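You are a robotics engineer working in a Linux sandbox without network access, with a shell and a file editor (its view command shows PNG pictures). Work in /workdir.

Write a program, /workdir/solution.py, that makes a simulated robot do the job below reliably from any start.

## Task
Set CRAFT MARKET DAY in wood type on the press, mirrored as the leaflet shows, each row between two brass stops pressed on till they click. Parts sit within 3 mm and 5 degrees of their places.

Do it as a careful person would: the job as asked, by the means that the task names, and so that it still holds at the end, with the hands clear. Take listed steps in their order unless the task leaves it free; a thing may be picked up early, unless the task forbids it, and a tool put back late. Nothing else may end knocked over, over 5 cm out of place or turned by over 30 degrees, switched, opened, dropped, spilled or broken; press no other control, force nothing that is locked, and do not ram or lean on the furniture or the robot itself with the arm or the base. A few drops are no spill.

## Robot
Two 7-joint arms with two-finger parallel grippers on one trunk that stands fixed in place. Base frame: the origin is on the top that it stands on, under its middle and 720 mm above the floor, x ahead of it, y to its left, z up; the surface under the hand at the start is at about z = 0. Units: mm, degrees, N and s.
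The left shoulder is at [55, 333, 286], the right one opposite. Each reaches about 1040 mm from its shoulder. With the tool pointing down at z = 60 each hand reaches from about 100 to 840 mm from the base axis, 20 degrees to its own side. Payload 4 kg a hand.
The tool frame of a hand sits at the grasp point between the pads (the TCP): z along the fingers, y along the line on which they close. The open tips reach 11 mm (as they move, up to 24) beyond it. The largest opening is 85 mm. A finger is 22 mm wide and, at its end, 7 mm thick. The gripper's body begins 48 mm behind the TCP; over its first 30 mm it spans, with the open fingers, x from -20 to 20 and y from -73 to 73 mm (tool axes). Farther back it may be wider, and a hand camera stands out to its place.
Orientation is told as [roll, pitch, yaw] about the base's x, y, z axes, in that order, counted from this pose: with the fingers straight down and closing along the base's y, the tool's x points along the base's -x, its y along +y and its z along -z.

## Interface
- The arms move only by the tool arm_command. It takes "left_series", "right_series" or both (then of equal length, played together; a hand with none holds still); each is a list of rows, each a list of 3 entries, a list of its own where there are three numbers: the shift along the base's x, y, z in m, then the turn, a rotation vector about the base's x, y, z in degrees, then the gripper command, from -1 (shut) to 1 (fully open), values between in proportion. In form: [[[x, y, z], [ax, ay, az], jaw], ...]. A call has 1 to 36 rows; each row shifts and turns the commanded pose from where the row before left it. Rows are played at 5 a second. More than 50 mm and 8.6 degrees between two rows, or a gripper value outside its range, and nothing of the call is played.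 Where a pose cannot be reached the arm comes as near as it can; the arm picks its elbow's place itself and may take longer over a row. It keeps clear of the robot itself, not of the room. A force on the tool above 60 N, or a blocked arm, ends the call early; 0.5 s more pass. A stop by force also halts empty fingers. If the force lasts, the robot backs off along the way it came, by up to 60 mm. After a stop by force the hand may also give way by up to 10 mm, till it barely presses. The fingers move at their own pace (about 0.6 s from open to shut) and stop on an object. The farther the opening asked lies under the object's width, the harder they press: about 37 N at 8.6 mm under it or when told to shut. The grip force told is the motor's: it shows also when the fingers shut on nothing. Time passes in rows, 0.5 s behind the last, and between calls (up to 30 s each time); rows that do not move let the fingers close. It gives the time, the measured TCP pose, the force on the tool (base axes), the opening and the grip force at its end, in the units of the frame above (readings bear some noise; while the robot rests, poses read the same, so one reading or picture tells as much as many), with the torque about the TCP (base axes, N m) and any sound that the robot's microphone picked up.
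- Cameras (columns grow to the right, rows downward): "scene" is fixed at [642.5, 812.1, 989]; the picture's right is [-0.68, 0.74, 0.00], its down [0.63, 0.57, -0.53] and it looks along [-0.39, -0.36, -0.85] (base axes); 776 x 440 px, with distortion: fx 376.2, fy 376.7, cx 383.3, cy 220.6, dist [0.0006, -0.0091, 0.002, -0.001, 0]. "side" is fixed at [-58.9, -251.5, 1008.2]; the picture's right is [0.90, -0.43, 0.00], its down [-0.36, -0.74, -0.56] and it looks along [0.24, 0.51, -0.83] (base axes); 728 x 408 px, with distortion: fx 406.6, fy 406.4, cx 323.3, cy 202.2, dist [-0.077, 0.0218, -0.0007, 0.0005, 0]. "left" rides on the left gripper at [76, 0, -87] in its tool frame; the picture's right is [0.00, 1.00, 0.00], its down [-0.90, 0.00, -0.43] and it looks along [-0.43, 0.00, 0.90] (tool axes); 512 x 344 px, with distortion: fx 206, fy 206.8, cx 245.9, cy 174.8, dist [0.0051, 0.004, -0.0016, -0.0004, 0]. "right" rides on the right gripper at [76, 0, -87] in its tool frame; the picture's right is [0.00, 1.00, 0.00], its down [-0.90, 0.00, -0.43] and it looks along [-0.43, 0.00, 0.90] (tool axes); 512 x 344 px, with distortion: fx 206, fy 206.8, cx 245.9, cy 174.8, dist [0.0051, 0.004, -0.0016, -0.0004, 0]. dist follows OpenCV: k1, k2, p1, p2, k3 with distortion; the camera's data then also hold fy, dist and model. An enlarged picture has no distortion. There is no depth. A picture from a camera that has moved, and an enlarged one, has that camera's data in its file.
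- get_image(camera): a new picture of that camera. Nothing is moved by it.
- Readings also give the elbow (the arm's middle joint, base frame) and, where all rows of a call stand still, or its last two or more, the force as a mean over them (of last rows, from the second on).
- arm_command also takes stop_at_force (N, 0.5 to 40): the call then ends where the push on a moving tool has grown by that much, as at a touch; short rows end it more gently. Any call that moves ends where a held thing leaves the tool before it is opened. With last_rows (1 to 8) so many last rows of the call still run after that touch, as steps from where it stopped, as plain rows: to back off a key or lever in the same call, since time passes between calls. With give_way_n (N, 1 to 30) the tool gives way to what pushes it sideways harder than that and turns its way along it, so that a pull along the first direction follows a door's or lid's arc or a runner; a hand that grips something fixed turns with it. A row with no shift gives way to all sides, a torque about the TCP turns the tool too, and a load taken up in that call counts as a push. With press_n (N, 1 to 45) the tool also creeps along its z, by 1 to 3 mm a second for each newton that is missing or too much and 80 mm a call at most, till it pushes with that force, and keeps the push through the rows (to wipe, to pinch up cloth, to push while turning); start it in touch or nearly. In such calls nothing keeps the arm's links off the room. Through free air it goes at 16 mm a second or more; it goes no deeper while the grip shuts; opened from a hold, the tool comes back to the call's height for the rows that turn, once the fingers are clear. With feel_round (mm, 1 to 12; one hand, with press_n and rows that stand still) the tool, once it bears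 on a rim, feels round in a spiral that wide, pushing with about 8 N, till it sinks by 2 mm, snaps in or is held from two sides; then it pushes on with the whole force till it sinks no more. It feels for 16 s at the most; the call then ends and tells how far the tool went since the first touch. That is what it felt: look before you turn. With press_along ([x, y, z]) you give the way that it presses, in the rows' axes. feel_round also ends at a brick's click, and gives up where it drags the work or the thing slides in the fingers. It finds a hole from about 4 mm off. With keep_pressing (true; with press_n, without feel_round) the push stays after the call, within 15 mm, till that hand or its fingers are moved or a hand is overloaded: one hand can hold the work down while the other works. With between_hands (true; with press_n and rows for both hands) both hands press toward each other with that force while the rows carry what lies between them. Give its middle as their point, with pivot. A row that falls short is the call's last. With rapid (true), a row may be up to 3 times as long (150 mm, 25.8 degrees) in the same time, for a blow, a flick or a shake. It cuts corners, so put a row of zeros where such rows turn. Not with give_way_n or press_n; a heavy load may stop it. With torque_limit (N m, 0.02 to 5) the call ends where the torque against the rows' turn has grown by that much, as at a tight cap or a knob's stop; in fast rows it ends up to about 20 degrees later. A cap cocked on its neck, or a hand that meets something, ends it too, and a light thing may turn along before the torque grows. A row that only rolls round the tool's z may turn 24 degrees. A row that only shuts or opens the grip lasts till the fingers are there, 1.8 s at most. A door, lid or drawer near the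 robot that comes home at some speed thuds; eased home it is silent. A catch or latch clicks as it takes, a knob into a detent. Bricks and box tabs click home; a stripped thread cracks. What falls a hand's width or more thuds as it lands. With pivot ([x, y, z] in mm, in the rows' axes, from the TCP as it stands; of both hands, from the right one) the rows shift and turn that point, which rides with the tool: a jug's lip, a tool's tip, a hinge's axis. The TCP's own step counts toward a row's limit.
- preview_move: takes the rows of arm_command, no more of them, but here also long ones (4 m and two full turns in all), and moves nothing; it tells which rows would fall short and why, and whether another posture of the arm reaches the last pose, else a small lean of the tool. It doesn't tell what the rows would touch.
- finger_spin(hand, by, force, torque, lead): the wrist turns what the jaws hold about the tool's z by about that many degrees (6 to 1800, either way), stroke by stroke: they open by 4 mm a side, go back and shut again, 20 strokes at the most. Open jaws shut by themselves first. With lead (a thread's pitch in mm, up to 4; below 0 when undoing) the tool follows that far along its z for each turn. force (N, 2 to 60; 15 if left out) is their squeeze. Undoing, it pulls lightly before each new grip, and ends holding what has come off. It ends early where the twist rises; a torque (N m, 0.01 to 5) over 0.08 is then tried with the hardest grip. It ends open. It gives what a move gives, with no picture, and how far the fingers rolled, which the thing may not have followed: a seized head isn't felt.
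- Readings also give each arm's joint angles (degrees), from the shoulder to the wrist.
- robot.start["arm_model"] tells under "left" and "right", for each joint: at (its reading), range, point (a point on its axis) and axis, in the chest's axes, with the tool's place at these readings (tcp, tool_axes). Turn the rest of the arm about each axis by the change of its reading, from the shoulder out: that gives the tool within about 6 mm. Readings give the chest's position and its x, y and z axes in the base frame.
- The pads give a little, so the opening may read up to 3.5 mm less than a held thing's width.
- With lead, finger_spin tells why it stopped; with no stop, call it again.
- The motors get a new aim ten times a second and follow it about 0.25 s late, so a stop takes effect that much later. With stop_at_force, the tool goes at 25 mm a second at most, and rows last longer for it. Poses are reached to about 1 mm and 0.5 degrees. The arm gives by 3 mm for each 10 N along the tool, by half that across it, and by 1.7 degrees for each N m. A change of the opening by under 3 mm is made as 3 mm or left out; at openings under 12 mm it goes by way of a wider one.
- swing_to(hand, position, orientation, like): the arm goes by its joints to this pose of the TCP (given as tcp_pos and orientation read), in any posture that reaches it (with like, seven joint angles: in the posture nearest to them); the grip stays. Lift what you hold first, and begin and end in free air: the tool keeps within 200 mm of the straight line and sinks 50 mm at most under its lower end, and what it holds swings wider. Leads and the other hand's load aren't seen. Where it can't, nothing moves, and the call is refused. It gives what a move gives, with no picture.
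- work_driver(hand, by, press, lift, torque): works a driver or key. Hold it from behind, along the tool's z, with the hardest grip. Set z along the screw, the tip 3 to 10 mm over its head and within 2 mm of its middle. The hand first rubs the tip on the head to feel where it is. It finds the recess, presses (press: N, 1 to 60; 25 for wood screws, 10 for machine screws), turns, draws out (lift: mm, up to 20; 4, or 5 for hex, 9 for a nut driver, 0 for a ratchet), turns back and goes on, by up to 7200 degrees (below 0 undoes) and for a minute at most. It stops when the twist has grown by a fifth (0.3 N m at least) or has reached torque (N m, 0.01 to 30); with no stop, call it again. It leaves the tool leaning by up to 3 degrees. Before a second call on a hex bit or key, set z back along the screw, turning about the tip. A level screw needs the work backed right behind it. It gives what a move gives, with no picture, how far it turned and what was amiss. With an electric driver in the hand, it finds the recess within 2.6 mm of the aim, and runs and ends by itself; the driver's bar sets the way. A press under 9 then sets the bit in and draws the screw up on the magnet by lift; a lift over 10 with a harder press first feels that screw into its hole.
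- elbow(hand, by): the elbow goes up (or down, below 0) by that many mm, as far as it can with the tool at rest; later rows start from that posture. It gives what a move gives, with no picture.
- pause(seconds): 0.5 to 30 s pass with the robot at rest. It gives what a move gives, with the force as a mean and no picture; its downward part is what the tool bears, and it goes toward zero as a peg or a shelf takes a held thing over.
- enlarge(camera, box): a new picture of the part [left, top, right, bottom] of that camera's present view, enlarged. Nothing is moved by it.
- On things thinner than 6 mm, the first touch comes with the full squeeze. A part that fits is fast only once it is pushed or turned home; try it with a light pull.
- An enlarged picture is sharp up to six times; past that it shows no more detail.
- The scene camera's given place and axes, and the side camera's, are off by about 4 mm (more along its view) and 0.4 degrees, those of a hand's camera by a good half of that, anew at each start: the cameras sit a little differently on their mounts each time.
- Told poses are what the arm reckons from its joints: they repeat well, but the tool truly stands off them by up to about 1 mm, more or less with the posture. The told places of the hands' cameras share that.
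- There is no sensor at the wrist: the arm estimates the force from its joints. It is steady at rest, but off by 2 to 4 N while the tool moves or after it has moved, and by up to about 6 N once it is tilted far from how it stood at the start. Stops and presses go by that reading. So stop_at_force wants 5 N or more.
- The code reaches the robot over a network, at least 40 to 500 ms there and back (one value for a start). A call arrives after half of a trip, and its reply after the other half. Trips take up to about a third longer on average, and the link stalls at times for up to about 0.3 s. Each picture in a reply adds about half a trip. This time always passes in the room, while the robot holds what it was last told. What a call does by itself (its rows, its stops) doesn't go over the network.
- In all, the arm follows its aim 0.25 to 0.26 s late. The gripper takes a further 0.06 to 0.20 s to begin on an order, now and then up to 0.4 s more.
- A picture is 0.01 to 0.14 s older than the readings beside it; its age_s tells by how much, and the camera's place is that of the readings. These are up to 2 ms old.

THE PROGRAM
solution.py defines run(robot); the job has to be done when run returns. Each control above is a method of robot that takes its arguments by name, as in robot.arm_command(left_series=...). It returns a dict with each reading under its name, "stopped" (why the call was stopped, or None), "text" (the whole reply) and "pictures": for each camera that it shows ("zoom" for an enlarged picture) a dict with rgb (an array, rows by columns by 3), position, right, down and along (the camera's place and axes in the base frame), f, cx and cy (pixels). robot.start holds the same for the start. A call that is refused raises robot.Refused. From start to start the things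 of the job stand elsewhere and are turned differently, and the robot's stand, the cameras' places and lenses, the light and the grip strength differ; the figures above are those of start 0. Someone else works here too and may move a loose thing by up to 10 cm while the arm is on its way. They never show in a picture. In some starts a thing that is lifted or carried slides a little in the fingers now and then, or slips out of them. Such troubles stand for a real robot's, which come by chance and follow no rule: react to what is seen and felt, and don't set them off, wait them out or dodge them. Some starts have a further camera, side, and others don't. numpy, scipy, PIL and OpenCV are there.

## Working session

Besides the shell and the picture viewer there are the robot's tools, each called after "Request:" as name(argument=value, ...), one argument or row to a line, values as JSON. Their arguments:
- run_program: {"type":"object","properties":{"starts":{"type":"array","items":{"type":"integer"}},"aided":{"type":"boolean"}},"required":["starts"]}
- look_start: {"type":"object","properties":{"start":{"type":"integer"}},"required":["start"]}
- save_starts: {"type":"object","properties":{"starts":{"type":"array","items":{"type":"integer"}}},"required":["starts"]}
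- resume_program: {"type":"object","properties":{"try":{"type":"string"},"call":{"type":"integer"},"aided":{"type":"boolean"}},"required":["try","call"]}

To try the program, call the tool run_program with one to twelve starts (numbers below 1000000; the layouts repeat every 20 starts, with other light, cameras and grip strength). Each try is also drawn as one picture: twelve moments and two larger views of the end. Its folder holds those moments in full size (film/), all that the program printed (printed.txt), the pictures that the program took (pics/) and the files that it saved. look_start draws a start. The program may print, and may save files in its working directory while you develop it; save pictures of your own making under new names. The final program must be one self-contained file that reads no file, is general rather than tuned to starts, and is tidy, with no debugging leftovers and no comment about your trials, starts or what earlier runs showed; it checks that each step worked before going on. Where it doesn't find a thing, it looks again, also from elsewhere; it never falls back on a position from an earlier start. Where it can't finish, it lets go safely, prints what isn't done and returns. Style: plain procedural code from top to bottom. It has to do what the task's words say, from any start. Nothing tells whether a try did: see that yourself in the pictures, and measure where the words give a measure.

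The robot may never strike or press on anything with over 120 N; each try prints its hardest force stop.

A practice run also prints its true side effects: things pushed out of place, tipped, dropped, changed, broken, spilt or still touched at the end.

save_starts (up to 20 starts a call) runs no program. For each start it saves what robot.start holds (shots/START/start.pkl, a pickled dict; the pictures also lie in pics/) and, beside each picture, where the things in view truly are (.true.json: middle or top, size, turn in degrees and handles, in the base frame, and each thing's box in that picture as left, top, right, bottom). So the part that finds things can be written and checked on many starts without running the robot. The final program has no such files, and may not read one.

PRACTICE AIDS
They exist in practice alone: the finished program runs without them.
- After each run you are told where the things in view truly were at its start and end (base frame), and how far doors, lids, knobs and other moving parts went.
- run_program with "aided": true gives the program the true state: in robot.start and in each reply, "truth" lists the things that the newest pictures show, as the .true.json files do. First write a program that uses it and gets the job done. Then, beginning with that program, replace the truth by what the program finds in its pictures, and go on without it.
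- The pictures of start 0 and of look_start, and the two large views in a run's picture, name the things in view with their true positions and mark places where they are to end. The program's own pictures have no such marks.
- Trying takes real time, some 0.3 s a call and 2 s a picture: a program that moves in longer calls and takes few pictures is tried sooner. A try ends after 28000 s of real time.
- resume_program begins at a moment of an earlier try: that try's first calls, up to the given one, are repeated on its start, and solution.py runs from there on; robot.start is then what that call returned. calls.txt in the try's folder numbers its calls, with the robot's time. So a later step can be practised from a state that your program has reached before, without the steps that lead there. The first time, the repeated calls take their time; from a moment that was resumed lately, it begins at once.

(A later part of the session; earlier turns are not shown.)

```bash
cd /workdir && cat src/s1_base.py src/s2_fit.py
```

```text
"""Sets CRAFT MARKET DAY in wood type on the press, each row between two brass stops.

Lengths are in mm and angles in degrees; a pose is a 4 x 4 matrix. In the press's frame x runs to
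the right and y toward the roller, from the table under the middle of the middle bar. A part's frame
lies in the middle of its underside, and a letter's y points to the top of its glyph.
"""
import collections
import functools
import itertools
import math
from types import SimpleNamespace as Record

import cv2
import numpy as np
from scipy.optimize import least_squares
from scipy.sparse.csgraph import dijkstra
from scipy.spatial import cKDTree
from scipy.spatial.transform import Rotation

# ---------------------------------------------------------------- the things of the job

ROWS = (("CRAFT", 72.0), ("MARKET", 0.0), ("DAY", -72.0))
STOP = "stop"
WIDTH = dict(F=25, E=27, T=29, C=31, R=33, D=35, K=37, A=39, Y=41, M=46, stop=20)
LENGTH, SHOULDER, TYPE_HEIGHT, STOP_HEIGHT = 50.8, 20.3, 23.3, 14.0
BED, BAR_TOP, STOP_SEAT, PIN_TOP, PLAY = 20.0, 24.0, 24.6, 33.0, 0.4
LEAFLET_LEAN = 25.5
# Outlines of the mirrored glyphs as seen from above; a second outline is a hole.
GLYPHS = {
    "C": [[(-7.3, 23), (-13.5, 16.9), (-13.5, 8.4), (-5.4, 8.4), (-5.4, 15.2), (5.4, 15.2), (5.4, -15.2),
           (-5.4, -15.2), (-5.4, -8.4), (-13.5, -8.4), (-13.5, -16.9), (-7.3, -23), (7.3, -23),
           (13.5, -16.9), (13.5, 16.9), (7.3, 23)]],
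    "R": [[(-8.3, 23), (-14.5, 16.9), (-14.5, 1.6), (-8.4, -4.5), (-5, -4.5), (-14.4, -23), (-5.6, -23),
           (4.3, -4.5), (6.4, -4.5), (6.4, -23), (14.5, -23), (14.5, 23)],
          [(6.4, 15.2), (6.4, 3.2), (-6.3, 3.2), (-6.3, 15.2)]],
    "A": [[(-5.3, 23), (-17.5, -23), (-9, -23), (-6.2, -14), (6.2, -14), (9, -23), (17.5, -23), (5.3, 23)],
          [(0, 9.4), (4.3, -6.6), (-4.3, -6.6)]],
    "F": [[(-10.4, 23), (-10.4, 15.2), (2.4, 15.2), (2.4, 3.9), (-7.4, 3.9), (-7.4, -3.9), (2.4, -3.9),
           (2.4, -23), (10.5, -23), (10.5, 23)]],
    "T": [[(12.5, 23), (-12.5, 23), (-12.5, 15.5), (-4.2, 15.5), (-4.2, -23), (4.2, -23), (4.2, 15.5),
           (12.5, 15.5)]],
    "M": [[(-21, 23), (-21, -23), (-12.9, -23), (-12.9, 9.7), (-3.8, -13.7), (3.8, -13.7), (12.9, 9.7),
           (12.9, -23), (21, -23), (21, 23), (10, 23), (0, -3), (-10, 23)]],
    "K": [[(-16.2, 23), (-2.9, 2), (-16.4, -23), (-6.6, -23), (3, -6.5), (8.4, -6.5), (8.4, -23), (16.5, -23),
           (16.5, 23), (8.4, 23), (8.4, 3.6), (6.8, 3.6), (-6.3, 23)]],
    "E": [[(-11.5, 23), (-11.5, 15.2), (3.4, 15.2), (3.4, 3.9), (-8.2, 3.9), (-8.2, -3.9), (3.4, -3.9),
           (3.4, -15.2), (-11.5, -15.2), (-11.5, -23), (11.5, -23), (11.5, 23)]],
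    "D": [[(-9.4, 23), (-15.5, 16.9), (-15.5, -16.9), (-9.4, -23), (15.5, -23), (15.5, 23)],
          [(-7.4, 15.2), (7.4, 15.2), (7.4, -15.2), (-7.4, -15.2)]],
    "Y": [[(18.5, 23), (9.9, 23), (0, 5.8), (-9.9, 23), (-18.5, 23), (-4.6, -3), (-4.6, -23), (4.6, -23),
           (4.6, -3)]],
}
# A row fills the room between its two stops, which gives the places of the pins.
PINS = [(side * (sum(WIDTH[c] + PLAY for c in word) + PLAY + WIDTH[STOP]) / 2, y)
        for side in (1, -1) for word, y in ROWS]


class Trouble(Exception):
    """A step did not work out."""


# ---------------------------------------------------------------- poses

DOWN = np.diag([-1.0, 1.0, -1.0, 1.0])
inv = np.linalg.inv
norm = np.linalg.norm


def shift(x=0.0, y=0.0, z=0.0):
    pose = np.eye(4)
    pose[:3, 3] = x, y, z
    return pose


def turn(x=0.0, y=0.0, z=0.0):
    pose = np.eye(4)
    pose[:3, :3] = cv2.Rodrigues(np.radians([x, y, z]))[0]
    return pose


def nudge(six):
    return shift(*six[:3]) @ turn(*six[3:])


def six_of(pose):
    return np.r_[pose[:3, 3], Rotation.from_matrix(pose[:3, :3]).as_rotvec(degrees=True)]


def apply(pose, points):
    return np.asarray(points, float) @ pose[:3, :3].T + pose[:3, 3]


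def apart(a, b):
    """The level distance between two poses."""
    return norm((a - b)[:2, 3])


def yaw_of(pose):
    return math.degrees(math.atan2(pose[1, 0], pose[0, 0]))


def lean_of(pose):
    return math.degrees(math.acos(np.clip(pose[2, 2], -1, 1)))


def wrap(angle):
    return (angle + 180) % 360 - 180


def corners(xs, ys, zs):
    return np.array(list(itertools.product(xs, ys, zs)), float)


def ring(radius, z, count=32):
    a = np.linspace(0, 2 * np.pi, count, endpoint=False)
    return np.c_[radius * np.cos(a), radius * np.sin(a), np.full(count, z)]


def body_of(kind):
    """The corners of a part's body."""
    if kind == STOP:
        return np.vstack([ring(10, 0.4), ring(10, STOP_HEIGHT - 0.8), ring(9.2, STOP_HEIGHT)])
    return corners((-WIDTH[kind] / 2, WIDTH[kind] / 2), (-LENGTH / 2, LENGTH / 2), (0, SHOULDER))


def hull_of(kind):
    """The corners of a part with its glyph."""
    face = [] if kind == STOP else [(x, y, TYPE_HEIGHT) for x, y in GLYPHS[kind][0]]
    return np.array([*body_of(kind), *face])


def middle_of(kind):
    return shift(z=(STOP_HEIGHT if kind == STOP else TYPE_HEIGHT - 1) / 2)


def lowest(kind, pose):
    return apply(pose, hull_of(kind))[:, 2].min()


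# The turns that bring a part from face up onto each of its sides.
SIDES = ((0, 0, 0), (0, 90, 0), (0, -90, 0), (90, 0, 0), (-90, 0, 0), (0, 180, 0))


def resting(kind, turned):
    """The pose of a part that is turned in this way and rests on the origin."""
    pose = turned @ inv(middle_of(kind))
    return shift(z=-round(lowest(kind, pose))) @ pose


# ---------------------------------------------------------------- the shape of the robot

HANDS = ("left", "right")
CAMERA = shift(76, 0, -87) @ turn(y=-25.4) @ turn(z=90)
UPPER_ARM, FOREARM, HAND_LENGTH = 421.0, 314.0, 310.0
SHORTEST, LONGEST = 243.0, 733.0


def tip_of(opening):
    """How far the fingertips reach beyond the TCP."""
    return 0.96 * math.sqrt(57.15 ** 2 - (opening / 2 - 5) ** 2) - 30.4


def gripper_prisms(opening):
    """The gripper as prisms along the tool's x: half length, outline in y and z, spacing of test points."""
    y, tip = opening / 2, tip_of(opening)
    knuckle = (61 + 0.12 * opening, -62 - 0.25 * opening)
    finger = [(11, [(y, tip), (y + 7.5, tip), (y + 7.5, tip - 38), (y, tip - 38)], 5),
              (9, [(y + 7, tip - 5), (y + 14, tip - 12), (y + 14, tip - 40), (y + 7, tip - 40)], 8),
              (14, [(y + 3, tip - 35), (y + 17, tip - 35), (y + 32, tip - 46), (y + 32, tip - 58), (y, tip - 52)], 9),
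              (20, [(y - 2, tip - 46), (y + 12, tip - 50), (22, -80), (6, -76)], 15),
              (14, [(y + 20, tip - 56), (y + 32, tip - 56), knuckle, (34, -92), (26, -80)], 15)]
    other = [(half, [(-a, b) for a, b in outline], step) for half, outline, step in finger]
    return finger + other + [(21, [(-32, -66), (32, -66), (38, -95), (-38, -95)], 15)]


def gripper_blocks(opening):
    return [np.array([(x, y, z) for x in (-half, half) for y, z in outline])
            for half, outline, _ in gripper_prisms(opening)]


def balls(points, radius=0.0):
    return np.c_[points, np.full(len(points), radius)]


@functools.lru_cache(maxsize=None)
def hand_shape(opening):
    """The hand as groups of balls (x, y, z, radius) in the tool's frame."""
    groups = []
    for half, outline, step in gripper_prisms(opening):
        rim = np.vstack([np.linspace(a, b, math.ceil(math.dist(a, b) / step), endpoint=False)
                         for a, b in zip(outline, outline[1:] + outline[:1])])
        points = [(x, y, z) for x in np.linspace(-half, half, math.ceil(2 * half / step) + 1) for y, z in rim]
        groups.append(balls(points, 0.0 if step < 9 else 2.0))
    camera = balls(corners((70, 88), (-12, 0, 12), (-105, -88)), 16)
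    plug = balls(corners((-46,), (-12, 0, 12), (-130, -115, -100)), 12)
    fin = balls(corners((40, 58), (-28, 0, 28), (-162,)), 28)
    body = balls(corners((0,), (0,), np.arange(-115, -300, -22)), 48)
    return (np.vstack(groups[0:2] + groups[5:7]), np.vstack(groups[2:5] + groups[7:]),
            np.vstack([camera, plug, fin, body, balls([(0, 0, -HAND_LENGTH)], 72)]))


# ---------------------------------------------------------------- fitting outlines to pictures

# Colour weights that are higher on the inner side of an edge than on its outer side.
BRIGHT, WARM, BRASS, YELLOW, RED, NOT_YELLOW, EITHER = range(7)
CONTRASTS = np.array([(0.33, 0.33, 0.33), (1, 0, -1), (0.7, 0.1, -0.8), (0.5, 0.5, -1), (1, -1, 0),
                      (-0.15, -1, 0.8), (0.33, 0.33, 0.33)], np.float32)


def picture_from(shot, mount=np.eye(4), balance=1.0):
    told = np.eye(4)
    told[:3] = np.stack([shot["right"], shot["down"], shot["along"], shot["position"]], axis=1)
    told[:3, :3] = Rotation.from_matrix(told[:3, :3]).as_matrix()
    rgb = np.asarray(shot["rgb"], np.float32)
    # Glare is not equally bright in all pictures.
    white = max(np.percentile(cv2.blur(rgb, (3, 3))[..., :2].min(2), 99.95), 200)
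    return Record(rgb=rgb * np.float32(balance * 255 / white), told=told, pose=told @ mount, dist=shot.get("dist"),
                  focal=np.array([shot["f"], shot.get("fy", shot["f"])]),
                  centre=np.array([shot["cx"], shot["cy"]]), free=np.ones(rgb.shape[:2], np.uint8))


def project(pic, points):
    """Pixels of points in the base frame; those far outside the view land far outside the picture."""
    local = apply(inv(pic.pose), points)
    xy = np.clip(local[..., :2] / np.maximum(local[..., 2:], 1.0), -20, 20)
    if pic.dist is not None:
        k1, k2, p1, p2, k3 = pic.dist
        x, y = xy[..., 0], xy[..., 1]
        r = np.minimum(x * x + y * y, 2.5)
        xy = xy * (1 + k1 * r + k2 * r * r + k3 * r ** 3)[..., None] + np.stack(
            [2 * p1 * x * y + p2 * (r + 2 * x * x), p1 * (r + 2 * y * y) + 2 * p2 * x * y], axis=-1)
    return xy * pic.focal + pic.centre


def sample(image, pixels, border=cv2.BORDER_REPLICATE):
    return cv2.remap(image, pixels.astype(np.float32), None, cv2.INTER_LINEAR, borderMode=border)


def cover(pic, blocks, grow=2):
    """A copy of the picture in which what lies behind these convex blocks counts as unseen."""
    hidden = np.zeros_like(pic.free)
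    for block in blocks:
        if apply(inv(pic.pose), block)[:, 2].max() > 1:
            cv2.fillConvexPoly(hidden, cv2.convexHull(np.int32(np.round(project(pic, block)))), 1)
    hidden = cv2.dilate(hidden, np.ones((2 * grow + 1, 2 * grow + 1), np.uint8))
    return Record(**{**vars(pic), "free": pic.free & (1 - hidden)})


def edges_round(points, contrast):
    """Edges are rows of start, end and contrast; the inner side lies to the left."""
    points = np.asarray(points, float)
    return np.c_[points, np.roll(points, -1, axis=0), np.full(len(points), contrast)]


def silhouette(pic, pose, body, contrast):
    hull = cv2.convexHull(np.float32(project(pic, apply(pose, body))), clockwise=True, returnPoints=False)
    return edges_round(body[hull[:, 0]], contrast)


def glyph_edges(kind, eye):
    edges = []
    for outline in GLYPHS[kind]:
        face = edges_round(np.c_[outline, np.full(len(outline), TYPE_HEIGHT)], NOT_YELLOW)
        wall_seen = np.cross(face[:, 3:6] - face[:, :3], eye - face[:, :3])[:, 2] < 0
        face[wall_seen, 2] = face[wall_seen, 5] = SHOULDER
        edges.append(face)
    return edges


def part_edges(kind, stop_contrast=BRASS):
    """The outline of a part, and what is seen on its top."""
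    def edges_of(pic, pose):
        eye = apply(inv(pose), pic.pose[:3, 3])
        if kind == STOP:
            end = ring(9.2, STOP_HEIGHT) if eye[2] > STOP_HEIGHT / 2 else ring(9.6, 0)
            return np.vstack([silhouette(pic, pose, body_of(kind), stop_contrast), edges_round(end, EITHER)])
        if eye[2] < TYPE_HEIGHT:
            return silhouette(pic, pose, hull_of(kind), WARM)
        return np.vstack([silhouette(pic, pose, body_of(kind), WARM)] + glyph_edges(kind, eye))
    return edges_of


def stop_outline(pic, pose):
    """The rounded rim mirrors the bench, which makes a stop look a little smaller than it is."""
    return silhouette(pic, pose, np.vstack([ring(9.9, 0.4), ring(9.6, STOP_HEIGHT - 0.5)]), BRASS)


def stray_edges(kind):
    """The edges of a part that may lie on any side: for a letter, those of all its faces that are in sight."""
    x, y = WIDTH[kind] / 2, LENGTH / 2
    flank = [(-y, 0), (-4.5, 0), (-4.5, 5), (4.5, 5), (4.5, 0), (y, 0), (y, SHOULDER), (-y, SHOULDER)]

    def edges_of(pic, pose):
        eye, faces, glyph = apply(inv(pose), pic.pose[:3, 3]), [], []
        for side in (-1, 1):
            if side * eye[0] > x:
                faces.append([(side * x, *corner) for corner in flank])
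            if side * eye[1] > y:
                faces.append([(-x, side * y, 0), (x, side * y, 0), (x, side * y, SHOULDER), (-x, side * y, SHOULDER)])
            if eye[2] < 0:
                faces.append([(-x, side * 4.5, 0), (x, side * 4.5, 0), (x, side * y, 0), (-x, side * y, 0)])
        # Seen at a flat angle, the glyph hides the far edges of the top.
        if eye[2] - TYPE_HEIGHT > 0.6 * norm(eye) or not faces:
            faces.append([(-x, -y, SHOULDER), (x, -y, SHOULDER), (x, y, SHOULDER), (-x, y, SHOULDER)])
            glyph = glyph_edges(kind, eye)
        edges = np.vstack([edges_round(face, EITHER) for face in faces])
        _, once = np.unique(edges[:, :3] + edges[:, 3:6], axis=0, return_index=True)
        return np.vstack([edges[once]] + glyph)
    return stop_outline if kind == STOP else edges_of


def edges_at(place, edges_of):
    """The edges of something that lies at this place in the frame that is fitted."""
    def moved(pic, pose):
        own = edges_of(pic, pose @ place)
        return np.c_[apply(place, own[:, :3]), apply(place, own[:, 3:6]), own[:, 6]]
    return moved


def press_edges(parts=()):
    """The edges of the bars, the pins and the red mark, or of the parts (kind, pose on the press) that hide them."""
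    def edges_of(pic, pose):
        pin = np.vstack([ring(3, BAR_TOP, 12), ring(3, PIN_TOP - 1, 12), ring(2, PIN_TOP, 12)])
        edges = [edges_round([(-40, -111, BED), (40, -111, BED), (40, -104, BED), (-40, -104, BED)], RED)]
        edges += [silhouette(pic, pose, pin + (x, y, 0), YELLOW) for x, y in PINS
                  if all(apart(place, shift(x, y)) > 8 for _, place in parts)]
        for _, y in ROWS:
            taken = sorted(place[0, 3] + side * (WIDTH[kind] / 2 + 6) for kind, place in parts for side in (-1, 1)
                           if abs(place[1, 3] - y) < 20)
            for x0, x1 in [(-148, taken[0]), (taken[-1], 148)] if taken else [(-148, 148)]:
                bar = np.c_[(x0, x1, x1, x0), y + 3.4 * np.array((-1, -1, 1, 1)), np.full(4, BAR_TOP - 0.3)]
                edges.append(edges_round(bar, BRIGHT)[::2])
        for kind, place in parts:
            own = edges_at(place, part_edges(kind))(pic, pose)
            edges.append(own[own[:, 6] != WARM])
        return np.vstack(edges)
    return edges_of


def fall_along(lines):
    """How much the values fall at each place along lines of samples."""
    return (lines[:, :-6] + lines[:, 1:-5] + lines[:, 2:-4] - lines[:, 4:-2] - lines[:, 5:-1] - lines[:, 6:]) / 3


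def edge_profiles(pic, pose, edges, reach):
    """For points along the edges: the contrast across the edge, and how the six motions move them."""
    ends = project(pic, apply(pose, edges[:, :6].reshape(-1, 2, 3)))
    counts = np.clip(norm(ends[:, 1] - ends[:, 0], axis=1) / 5, 1, 60).astype(int)
    along = np.concatenate([(np.arange(n) + 0.5) / n for n in counts])[:, None]
    edges = np.repeat(edges, counts, axis=0)
    points = edges[:, :3] + along * (edges[:, 3:6] - edges[:, :3])
    pixels = project(pic, apply(pose, points))
    tangent = project(pic, apply(pose, points + 0.01 * (edges[:, 3:6] - edges[:, :3]))) - pixels
    seen = sample(pic.free, pixels[None], cv2.BORDER_CONSTANT)[0] > 0
    if seen.sum() < 8:
        return None
    points, pixels, tangent, contrast = points[seen], pixels[seen], tangent[seen], edges[seen, 6].astype(int)
    tangent /= norm(tangent, axis=1, keepdims=True) + 1e-9
    outward = np.c_[-tangent[:, 1], tangent[:, 0]]
    steps = np.arange(-2 * reach - 3, 2 * reach + 4)[None, :, None] / 2
    line = pixels[:, None] + steps * outward[:, None]
    colour = sum(sample(pic.rgb, line + s * tangent[:, None]) for s in (-1.2, 0, 1.2)) / 3
    # Brass mirrors light and dark things, so only its hue counts, unless it mirrors a lamp and looks white.
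    brass = contrast == BRASS
    glare = np.clip(colour[brass, :, :2].min(2) - 195, 0, 50)
    colour[brass] *= 130 / (colour[brass].mean(2, keepdims=True) + 15)
    light = cv2.blur(colour.mean(2), (15, 1))[:, 3:-3]
    change = fall_along(colour)
    drop = np.einsum("nsc,nc->ns", change, CONTRASTS[contrast])
    drop[brass] = np.maximum(drop[brass], fall_along(np.maximum(colour[brass] @ CONTRASTS[BRASS], glare)))
    drop[contrast == EITHER] = np.sqrt(np.mean(change[contrast == EITHER] ** 2, axis=2))
    drop *= np.clip(130 / (light + 15), 0.9, 2.6)
    motions = [((project(pic, apply(pose @ nudge(0.01 * unit), points)) - pixels) * outward).sum(1) / 0.01
               for unit in np.eye(6)]
    return drop, np.stack(motions, axis=1)


def all_profiles(pics, pose, edges_of, reach):
    found = [edge_profiles(pic, pose, edges_of(pic, pose), reach) for pic in pics]
    return [np.concatenate(arrays) for arrays in zip(*filter(None, found))]


def fit(pics, pose, edges_of, spread, search=()):
    """Moves a pose till its edges lie on those of the pictures.

    spread tells how far each of the six motions may be off; search lists (motion, range, step) to try
    first. Gives the pose and the share of the visible edges that the pictures bear out.
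    """
    first = pose
    if search:
        tries = np.zeros((1, 6))
        for motion, span, step in search:
            tries = (tries[:, None] + np.arange(-span, span + 1e-6, step)[:, None] * np.eye(6)[motion]).reshape(-1, 6)
        found = all_profiles(pics, pose, edges_of, 40)
        if not found:
            return pose, 0.0
        drop, motions = found
        coarse = max(step * np.percentile(abs(motions[:, motion]), 80) for motion, _, step in search)
        gain = cv2.dilate(np.float32(np.tanh(np.maximum(drop, 0) / 25)), np.ones((1, 2 * int(coarse) + 1)))
        index = np.clip(np.round(2 * tries @ motions.T).astype(int) + 80, 0, 160)
        pose = pose @ nudge(tries[gain[np.arange(len(gain)), index].sum(1).argmax()])
    share = 0.0
    for reach in (6, 6, 4, 4, 3, 2, 2):
        found = all_profiles(pics, pose, edges_of, reach)
        if not found:
            return pose, 0.0
        drop, motions = found
        rows, offsets = np.arange(len(drop)), np.arange(-2 * reach, 2 * reach + 1) / 2
        best = np.clip((drop * np.exp(-0.5 * (offsets / reach) ** 2)).argmax(1), 1, len(offsets) - 2)
        before, peak, after = (drop[rows, best + k] for k in (-1, 0, 1))
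        miss = offsets[best] + np.clip(0.25 * (after - before) / np.maximum(2 * peak - before - after, 1e-3), -1, 1)
        trust = np.clip((peak - 4) / 20, 0, 1)
        prior, so_far, step = np.diag(1 / np.square(spread)), six_of(inv(first) @ pose), np.zeros(6)
        for scale in (reach, reach / 2, reach / 3, reach / 3):
            weight = trust / (1 + ((miss - motions @ step) / scale) ** 2) ** 2
            step = np.linalg.solve(motions.T @ (weight[:, None] * motions) + prior,
                                   motions.T @ (weight * miss) - prior @ so_far)
        pose = pose @ nudge(step)
        near = max(1.3, 0.6 * np.median(norm(motions[:, :3], axis=1)))
        share = float(np.mean((peak > 8) & (abs(miss - motions @ step) < near)))
    return pose, share


def fit_level(pics, kind, pose, reach, swivel):
    """Fits a part that may have moved over the surface on which it lies."""
    level = shift(*(pose @ middle_of(kind))[:3, 3])
    moved, share = fit(pics, level, edges_at(inv(level) @ pose, stray_edges(kind)), (4, 4, 0.7, 0.3, 0.3, swivel),
                       [(0, reach, 1), (1, reach, 1)])
    return moved @ inv(level) @ pose, share


def sharpness(pics, kind, pose):
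    """How strongly the pictures show the edges of a part just where they should be, from 0 to 1."""
    found = all_profiles(pics, pose, stray_edges(kind), 1)
    return np.tanh(np.maximum(found[0][:, 2], 0) / 40).mean() if found else 0.0
```

```bash
cd /workdir && cat src/s3_find.py src/s3b_any.py
```

```text
# ---------------------------------------------------------------- finding things

BENCH_XS, BENCH_YS = np.arange(-700, 701, 2.0), np.arange(-350, 461, 2.0)


def plan_view(pic, pose, xs, ys):
    """The picture laid onto the plane of a pose, and where that plane is in sight."""
    x, y = np.meshgrid(xs, ys)
    pixels = project(pic, apply(pose, np.stack([x, y, 0 * x], axis=-1)))
    return sample(pic.rgb, pixels), sample(pic.free, pixels, cv2.BORDER_CONSTANT) > 0


def greenness(rgb):
    """Near 1 on the bench's green top, near -1 on everything else."""
    return np.tanh(((rgb[..., 1] - np.maximum(rgb[..., 0], rgb[..., 2])) / (rgb[..., 1] + 10) - 0.06) * 25)


def tones(rgb):
    """Brightness and two colour differences, less their local mean."""
    red, green, blue = cv2.split(np.log(np.float32(rgb) + 12))
    return cv2.merge([0.12 * (red + green + blue), green - (red + blue) / 2, 0.7 * (blue - red)])


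def press_sketch():
    sketch = np.full((440, 440, 3), (75, 105, 75), np.uint8)
    steel = (205, 200, 195)
    patches = [(-172, 172, -118, 200, (45, 60, 90)), (-150, 150, -113, 112, (90, 88, 88)),
               (-165, -151, -115, 140, steel), (151, 165, -115, 140, steel),
               (-40, 40, -111, -104, (190, 60, 60)), (-150, 150, 160, 200, (50, 48, 50))]
    for x0, x1, y0, y1, colour in patches + [(-148, 148, int(y) - 4, int(y) + 4, steel) for _, y in ROWS]:
        sketch[220 + y0:220 + y1, 220 + x0:220 + x1] = colour
    return sketch


def find_press(pics):
    """The press's rough pose, and by what factor it matches better than the next best guess."""
    xs, ys = np.arange(-300, 1050, 2.5), np.arange(-950, 950, 2.5)
    size, plan = (len(xs) // 2, len(ys) // 2), 0
    for pic in pics:
        rgb, seen = plan_view(pic, shift(z=BAR_TOP), xs, ys)
        tone = cv2.resize(tones(rgb), size, interpolation=cv2.INTER_AREA)
        seen = cv2.resize(np.float32(seen), size)
        mean = cv2.GaussianBlur(tone * seen[..., None], (0, 0), 8) / (cv2.GaussianBlur(seen, (0, 0), 8)[..., None] + 1e-3)
        plan = plan + np.clip(tone - mean, -0.3, 0.3) * seen[..., None]
    sketch, matches = press_sketch(), []
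    for yaw in range(0, 360, 3):
        turned = cv2.warpAffine(sketch, cv2.getRotationMatrix2D((220, 220), -yaw, 1), (440, 440), borderValue=(75, 105, 75))
        tone = cv2.resize(tones(turned), (88, 88), interpolation=cv2.INTER_AREA)
        tone -= cv2.GaussianBlur(tone, (0, 0), 8)
        _, score, _, (i, j) = cv2.minMaxLoc(cv2.matchTemplate(plan, tone, cv2.TM_CCORR))
        matches.append((score / (tone * tone).sum(), yaw, xs[2 * i] + 219, ys[2 * j] + 219))
    score, yaw, x, y = max(matches)
    rival = max(match[0] for match in matches if abs(wrap(match[1] - yaw)) > 20)
    return shift(x, y) @ turn(z=yaw), score / max(rival, 1e-6)


def find_leaflet(pics, press):
    """The pose of the middle of the leaflet's foot, and how well the pictures agree with it."""
    greens = [np.float32(greenness(pic.rgb)) * pic.free for pic in pics]
    best = np.array([0.0, 210.0, 0.0])
    for spans, steps, edge in (((720, 132, 24), (16, 12, 4), 14), ((24, 15, 4), (4, 3, 1), 7)):
        foot = np.linspace(-210 + edge, 210 - edge, 11)
        board = np.vstack([corners(foot, (0,), (edge,)), corners(foot[[0, -1]], (0,), (50, 100)),
                           corners(foot[::5], (0,), (150, 280))])
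        points = np.vstack([apply(turn(x=-LEAFLET_LEAN), board), corners(foot, (-edge,), (0,)),
                            corners((-210 - edge, 210 + edge), (-edge, 0, edge), (0,))])
        wanted = np.r_[-np.ones(len(board)), np.ones(len(points) - len(board))]
        tries = best + corners(*(np.arange(-span, span + 1, step) for span, step in zip(spans, steps)))
        cos, sin = np.cos(np.radians(tries[:, 2:])), np.sin(np.radians(tries[:, 2:]))
        x, y, z = points.T
        spots = apply(press, np.stack([tries[:, :1] + cos * x - sin * y, tries[:, 1:2] + sin * x + cos * y, z + 0 * cos], axis=-1))
        votes = np.array([sample(green, project(pic, spots), cv2.BORDER_CONSTANT) for pic, green in zip(pics, greens)])
        # One sight of the bench behind a point outweighs sights of things that stand before it.
        green = np.where(votes > 0, 3 * votes, votes).sum(0) / (np.where(votes > 0, 3, 1) * abs(votes)).sum(0).clip(0.5)
        scores = green @ wanted / len(wanted)
        best = tries[scores.argmax()]
    return press @ shift(*best[:2]) @ turn(z=best[2]), scores.max()


PATCH = np.arange(-37, 38, 2.0)


@functools.lru_cache(maxsize=None)
def letter_patterns():
    """For each letter at each yaw: its label, its wood as a pattern, the pattern's extent, and its block."""
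    def filled(outlines, yaw):
        canvas = np.zeros((8 * len(PATCH),) * 2, np.uint8)
        turned = [np.array(outline) @ turn(z=yaw)[:2, :2].T for outline in outlines]
        cv2.fillPoly(canvas, [np.int32(np.round(4 * (outline + 38) - 0.5)) for outline in turned], 255)
        return cv2.resize(canvas, (len(PATCH),) * 2, interpolation=cv2.INTER_AREA).ravel() / np.float32(255)

    labels, patterns, extents, blocks = list(itertools.product(GLYPHS, range(0, 360, 6))), [], [], []
    for kind, yaw in labels:
        block, extent = (filled([np.array([(1, 1), (-1, 1), (-1, -1), (1, -1)]) * (WIDTH[kind] / 2 + rim, LENGTH / 2 + rim)], yaw)
                         for rim in (0, 2))
        wood = block - filled(GLYPHS[kind], yaw)
        pattern = extent * (wood - wood @ extent / extent.sum())
        patterns.append(pattern / math.sqrt(pattern @ wood))
        extents.append(extent)
        blocks.append(block / block.sum())
    return labels, np.array(patterns).T, np.array(extents).T, np.array(blocks).T


def match_letter(pic, spot, reach=18):
    """The letter that lies face up near a spot (a level pose on what bears it), or None."""
    labels, patterns, extents, blocks = letter_patterns()
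    grid = np.arange(PATCH[0] - reach, PATCH[-1] + reach + 1, 2.0)
    fine = np.repeat(grid, 2) + np.tile((-0.5, 0.5), len(grid))
    rgb, seen = plan_view(pic, spot @ shift(z=TYPE_HEIGHT - 1), fine, fine)
    rgb = cv2.resize(rgb * seen[..., None], (len(grid),) * 2, interpolation=cv2.INTER_AREA)
    # In strong light the wood turns white, so a very bright pixel counts as warm too.
    warmth = np.clip((rgb[..., 0] - np.minimum(rgb[..., 1], 230)) / 8, 0, 1)
    yellow, warm = (np.lib.stride_tricks.sliding_window_view(image, (len(PATCH),) * 2).reshape(-1, len(PATCH) ** 2)
                    for image in (-rgb @ CONTRASTS[NOT_YELLOW], warmth))
    variation = yellow ** 2 @ extents - (yellow @ extents) ** 2 / extents.sum(0)
    scores = (yellow @ patterns) / np.sqrt(np.maximum(variation, 0) + 2000) + warm @ blocks - 1
    found = []
    for column in np.argsort(-scores.max(0))[:12]:
        (kind, yaw), index = labels[column], scores[:, column].argmax()
        if scores[index, column] > 0.3 and all(kind != other.kind or abs(wrap(yaw - other.yaw)) > 30 for other in found):
            row, col = divmod(index, reach + 1)
            pose = spot @ shift(2 * col - reach, 2 * row - reach) @ turn(z=yaw)
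            pose, share = fit([pic], pose, part_edges(kind), (3, 3, 1, 0.3, 0.3, 4), [(0, 3, 1), (1, 3, 1), (5, 4, 2)])
            found.append(Record(kind=kind, yaw=yaw, pose=pose, share=share, score=scores[index, column] + share))
    best = max(found, key=lambda part: part.score, default=None)
    return best if best and best.share > 0.7 and best.score > 1.2 else None


def end_for_end(pose):
    return pose @ middle_of(STOP) @ turn(y=180) @ inv(middle_of(STOP))


def turned_like(pose, earlier):
    """Of the poses in which a stop has the same outline, the one nearest to an earlier pose."""
    pose = pose if pose[:3, 2] @ earlier[:3, 2] > 0 else end_for_end(pose)
    return pose @ turn(z=yaw_of(inv(pose) @ earlier))


def right_way_round(pics, pose):
    """A stop's pose, turned end for end if the pictures show its hole at the other end."""
    middle, votes = pose @ middle_of(STOP), 0.0
    for pic in pics:
        eye = apply(inv(middle), pic.pose[:3, 3])
        facing = eye[2] / norm(eye)
        pixels = project(pic, apply(pose, [ring(radius, STOP_HEIGHT * (facing > 0), 24) for radius in np.arange(2, 8.1, 0.5)]))
        if abs(facing) > 0.35 and sample(pic.free, pixels, cv2.BORDER_CONSTANT).mean() > 0.9:
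            colour = sample(pic.rgb, pixels)
            change = norm(colour[2:] - colour[:-2], axis=2) / (norm(colour[2:] + colour[:-2], axis=2) / 2 + 40)
            rim = np.percentile(change[:6].max(0), 35) - np.percentile(change[7:].max(0), 35)
            votes += facing * np.clip(rim - 0.08, -0.06, 0.12)
    return end_for_end(pose) if votes > 0 else pose


def sheen(pic, pose):
    """How well a picture bears out that a stop in this pose shines where it faces upward, and only there."""
    points, normals, _ = skin_of(STOP)
    points, normals = apply(pose, points), normals @ pose[:3, :3].T
    pixels = project(pic, points)[None]
    area = np.maximum(((pic.pose[:3, 3] - points) * normals).sum(1), 0) * sample(pic.free, pixels, cv2.BORDER_CONSTANT)[0]
    upward = np.tanh(10 * normals[:, 2] / norm(normals, axis=1) - 2)
    shining = np.tanh((sample(pic.rgb, pixels)[0] @ (1, -0.75, 0) - 32) / 12)
    return area @ (upward * shining) / (area.sum() + 1)


def match_stop(pic, spot):
    """The stop that stands or lies on the bench near a spot, or None."""
    fits = [fit_level([pic], STOP, spot, 10, 0.01)]
    if fits[0][1] > 0.25:
        fits += [fit_level([pic], STOP, spot @ turn(z=yaw) @ resting(STOP, turn(y=90)), 12, 15) for yaw in range(0, 180, 30)]
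    scores = [sharpness([pic], STOP, pose) + 0.3 * sheen(pic, pose) for pose, _ in fits]
    pose, share = fits[np.argmax(scores)]
    # From afar it is hard to tell that a stop lies on its side.
    if share < 0.6 or max(scores) < 0.68 or (lean_of(pose) > 45 and norm((pic.pose - pose)[:3, 3]) > 240):
        return None
    return Record(kind=STOP, pose=pose, share=share)


def share_in_sight(pic, part):
    outline = silhouette(pic, part.pose, body_of(part.kind), WARM)
    points = np.linspace(outline[:, :3], outline[:, 3:6], 4, endpoint=False)
    return sample(pic.free, project(pic, apply(part.pose, points)), cv2.BORDER_CONSTANT).mean()


def lumps(pic, bench, known):
    """Spots where something lies on the bench beside the known blocks, each with its half width, the widest first."""
    rgb, seen = plan_view(cover(pic, known, 1), bench @ shift(z=15), BENCH_XS, BENCH_YS)
    something = cv2.morphologyEx(np.uint8(seen & (greenness(rgb) < 0)), cv2.MORPH_CLOSE, np.ones((2, 2)))
    depth = 2 * cv2.GaussianBlur(cv2.distanceTransform(something, cv2.DIST_L2, 5), (0, 0), 1.5)
    rows, cols = np.nonzero((depth == cv2.dilate(depth, np.ones((13, 13)))) & (depth > 4) & (depth < 36))
    cells = sorted(zip(rows, cols), key=lambda cell: -depth[cell])
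    return [(bench @ shift(BENCH_XS[col], BENCH_YS[row]), depth[row, col]) for row, col in cells]


def find_parts(pic, bench, known):
    """The stops and the face-up letters that lie on the bench beside the known blocks."""
    parts, tried = [], []
    # Parts that touch make one lump; the second round finds what is left of it.
    for _ in range(2):
        for spot, size in lumps(pic, bench, known + [apply(part.pose, hull_of(part.kind)) for part in parts]):
            round_it = sample(pic.rgb, project(pic, apply(spot, ring(55, 10)))[None])
            if np.mean(greenness(round_it) > 0) < 0.2 or any(apart(spot, other) < 4 for other in tried):
                continue
            if any(distance(part_solid(part), spot[:3, 3]) < 6 for part in parts):
                continue
            tried.append(spot)
            part = match_stop(pic, spot) if size < 13 else None
            part = part or (match_letter(pic, spot) if size > 8 else None)
            if part and share_in_sight(pic, part) > 0.8 and all(apart(part.pose, other.pose) > 18 for other in parts):
                parts.append(part)
    return parts


# ---------------------------------------------------------------- finding a part that lies anyhow

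@functools.lru_cache(maxsize=None)
def skin_of(kind):
    """Points all over a part, their normals times their area, and their tone: 1 if light, -1 if dark."""
    if kind == STOP:
        wall = np.vstack([ring(10, z, 18) for z in (1.75, 5.25, 8.75, 12.25)])
        disc = np.vstack([ring(radius, 0, count) for radius, count in ((1.7, 4), (5, 12), (8.3, 20))])
        points = np.vstack([wall, disc, disc + (0, 0, STOP_HEIGHT)])
        normals = np.vstack([1.22 * wall * (1, 1, 0), 0 * disc + (0, 0, -8.7), 0 * disc + (0, 0, 8.7)])
        return points, normals, np.where(norm(points, axis=1) < 3, -1.0, 1.0)
    size = np.array([WIDTH[kind], LENGTH, TYPE_HEIGHT - 1])
    counts = np.round(size / 3.7).astype(int)
    points, normals = [], []
    for axis, side in itertools.product(range(3), (-1, 1)):
        grid = [(np.arange(n) + 0.5) / n - 0.5 if k != axis else (side / 2,) for k, n in enumerate(counts)]
        points.append(apply(middle_of(kind), corners(*grid) * size))
        normals.append(np.tile(side * np.eye(3)[axis] * size.prod() / size[axis] / len(points[-1]), (len(points[-1]), 1)))
    points, normals = np.vstack(points), np.vstack(normals)
    inked = [normal[2] > 0 and sum(cv2.pointPolygonTest(np.float32(outline), (x, y), False) > 0 for outline in GLYPHS[kind]) == 1
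             for (x, y, _), normal in zip(points, normals)]
    return points, normals, np.where(inked, -1.0, 1.0)


def colour_votes(pic, known):
    """For each pixel: whether it shows some part beside the known blocks, and whether that is light or dark."""
    red, green, blue = cv2.split(cv2.GaussianBlur(pic.rgb, (0, 0), 1.2))
    light = (red + green + blue) / 3 + 15
    redness, yellowness = (red - green) / light, ((red + green) / 2 - blue) / light
    warm = np.tanh(20 * np.minimum(redness + yellowness - 0.18, 0.65 - redness)) * pic.free
    tone = np.tanh(12 * (yellowness - redness - 0.06)) * np.maximum(warm, 0)
    overexposed = (np.minimum(red, green) > 228) & (pic.free > 0)
    warm[overexposed] = tone[overexposed] = np.where(np.minimum(red, green) > blue + 14, 1, 0.25)[overexposed]
    return cv2.merge([np.where(cover(pic, known, 1).free, warm, np.minimum(warm, 0)), tone])


def likeness(views, kind, poses):
    """For each pose: the area over which the pictures (each with its votes) look like the part, less where they don't."""
    points, normals, tones_wanted = skin_of(kind)
    total = 0
    for pic, votes in views:
        local = inv(pic.pose) @ poses
        axes = local[:, :3, :3].transpose(0, 2, 1)
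        places = points @ axes + local[:, None, :3, 3]
        depth = np.maximum(places[..., 2], 1)
        area = np.maximum(-(places * (normals @ axes)).sum(-1), 0) / depth ** 3 * np.median(local[:, 2, 3]) ** 2
        found = sample(votes, places[..., :2] / depth[..., None] * pic.focal + pic.centre, cv2.BORDER_CONSTANT)
        total = total + (area * (found[..., 0] + 0.6 * tones_wanted * found[..., 1])).sum(1)
    sunk = np.maximum(-(points @ poses[:, 2, :3].T + poses[:, 2, 3]).min(0), 0)
    return total / len(views) - 30 * sunk


def likeliest(views, kind, poses, spread):
    """Improves guesses of a part's pose by trial, dropping the poorer ones; gives the best."""
    chance, middle = np.random.default_rng(0), middle_of(kind)
    for scale in 0.78 ** np.arange(9):
        count = max(700 // len(poses), 10)
        changes = chance.normal(size=(len(poses), count, 6)) * spread * scale
        changes[:, 0] = 0
        moves = np.tile(np.eye(4), (len(poses), count, 1, 1))
        moves[..., :3, :3] = Rotation.from_rotvec(changes[..., 3:].reshape(-1, 3), degrees=True).as_matrix().reshape(-1, count, 3, 3)
        moves[..., :3, 3] = changes[..., :3]
        tries = (poses @ middle)[:, None] @ moves @ inv(middle)
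        scores = likeness(views, kind, tries.reshape(-1, 4, 4)).reshape(-1, count)
        order = np.argsort(-scores.max(1))[:max(len(poses) * 3 // 5, 2)]
        poses = tries[order, scores.argmax(1)[order]]
    return poses[0]


def odd_spots(pic, bench, known, off_bench):
    """Places where something the size and colour of a part lies beside the known blocks."""
    x, y = np.meshgrid(BENCH_XS, BENCH_YS)
    places = apply(bench, np.stack([x, y, 0 * x + 22], axis=-1))
    # White may be wood in strong light, but on the press it is mostly steel.
    warm = colour_votes(pic, known)[..., 0] > np.where(cover(pic, off_bench).free, 0.2, 0.3)
    plan = sample(np.float32(warm), project(pic, places), cv2.BORDER_CONSTANT)
    round_it = (25 * cv2.blur(plan, (75, 75)) - 9 * cv2.blur(plan, (45, 45))) / 16
    score = 0.7 * cv2.GaussianBlur(plan, (0, 0), 3) + 0.5 * cv2.GaussianBlur(plan, (0, 0), 7) - 3 * round_it
    peaks = (score == cv2.dilate(score, np.ones((31, 31)))) & (score > 0.35) & (y > BENCH_YS[0] + 10)
    return list(places[peaks & (norm(places - pic.pose[:3, 3], axis=-1) < 450)])


def laid_flat(kind, pose):
    """The nearest pose in which a part rests on the bench with one of its faces."""
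    middle = pose @ middle_of(kind)
    ups = np.vstack([np.eye(3), -np.eye(3)]) if kind != STOP else np.array([(0, 0, 1), (0, 0, -1), (*pose[2, :2], 0)])
    up = pose[:3, :3] @ ups[np.argmax(ups @ pose[2, :3])]
    levelled = np.eye(4)
    levelled[:3, :3] = Rotation.align_vectors([(0, 0, 1)], [up])[0].as_matrix() @ pose[:3, :3]
    return shift(*middle[:2, 3]) @ resting(kind, levelled)


def match_anyhow(pics, known, things, kinds, spot):
    """The part of one of these kinds that lies near a spot on any of its sides, or None."""
    views = [(pic, colour_votes(pic, known)) for pic in pics]
    places = corners(spot[0] + np.arange(-40, 41, 3), spot[1] + np.arange(-40, 41, 3), np.arange(8, 60, 3))

    def fitted(kind, pose, flat=False):
        for _ in range(3):
            pose, share = fit_level(pics, kind, pose, 1, 5) if flat else fit(pics, pose, stray_edges(kind), (3, 3, 3, 6, 6, 6))
        sunk = -min(distance(thing, apply(pose, skin_of(kind)[0])).min() for thing in things)
        score = sharpness(pics, kind, pose) + 0.02 * flat - 0.03 * max(sunk - 4, 0)
        return Record(kind=kind, pose=pose, share=share, range=np.inf, sunk=sunk, score=score)

    parts = []
    for kind in sorted(set(kinds)):
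        warmth = 0
        for pic, votes in views:
            size = (6 if kind == STOP else 13) * pic.focal[0] / norm(spot - pic.pose[:3, 3])
            warmth = warmth + sample(cv2.GaussianBlur(votes[..., 0], (0, 0), size), project(pic, places)[None])[0]
        for side in SIDES[:2] if kind == STOP else SIDES:
            guesses = [shift(*places[warmth.argmax()]) @ turn(z=yaw) @ turn(*side) @ inv(middle_of(kind))
                       for yaw in range(0, 360, 15)]
            parts.append(fitted(kind, likeliest(views, kind, np.array(guesses), (3, 3, 3, 7, 7, 7))))
    likes = np.array([likeness(views, part.kind, part.pose[None])[0] for part in parts])
    best = parts[np.argmax([part.score for part in parts] + 0.3 * likes / max(100, *likes))]
    # The colours hardly tell which way round a block lies; its groove and its glyph do.
    kind, middle = best.kind, shift(z=SHOULDER / 2)
    poses = [best.pose @ middle @ turn(*flip) @ inv(middle) for flip in 180 * np.eye(3) if kind != STOP] + [best.pose]
    parts = [fitted(kind, pose) for pose in poses]
    parts += [fitted(kind, laid_flat(kind, pose), True) for pose in poses if lowest(kind, pose) < 6]
    best = max(parts, key=lambda part: part.score)
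    if kind == STOP:
        best.pose = right_way_round(pics, best.pose)
    return best if best.share > 0.5 and best.sunk < 7 else None
```

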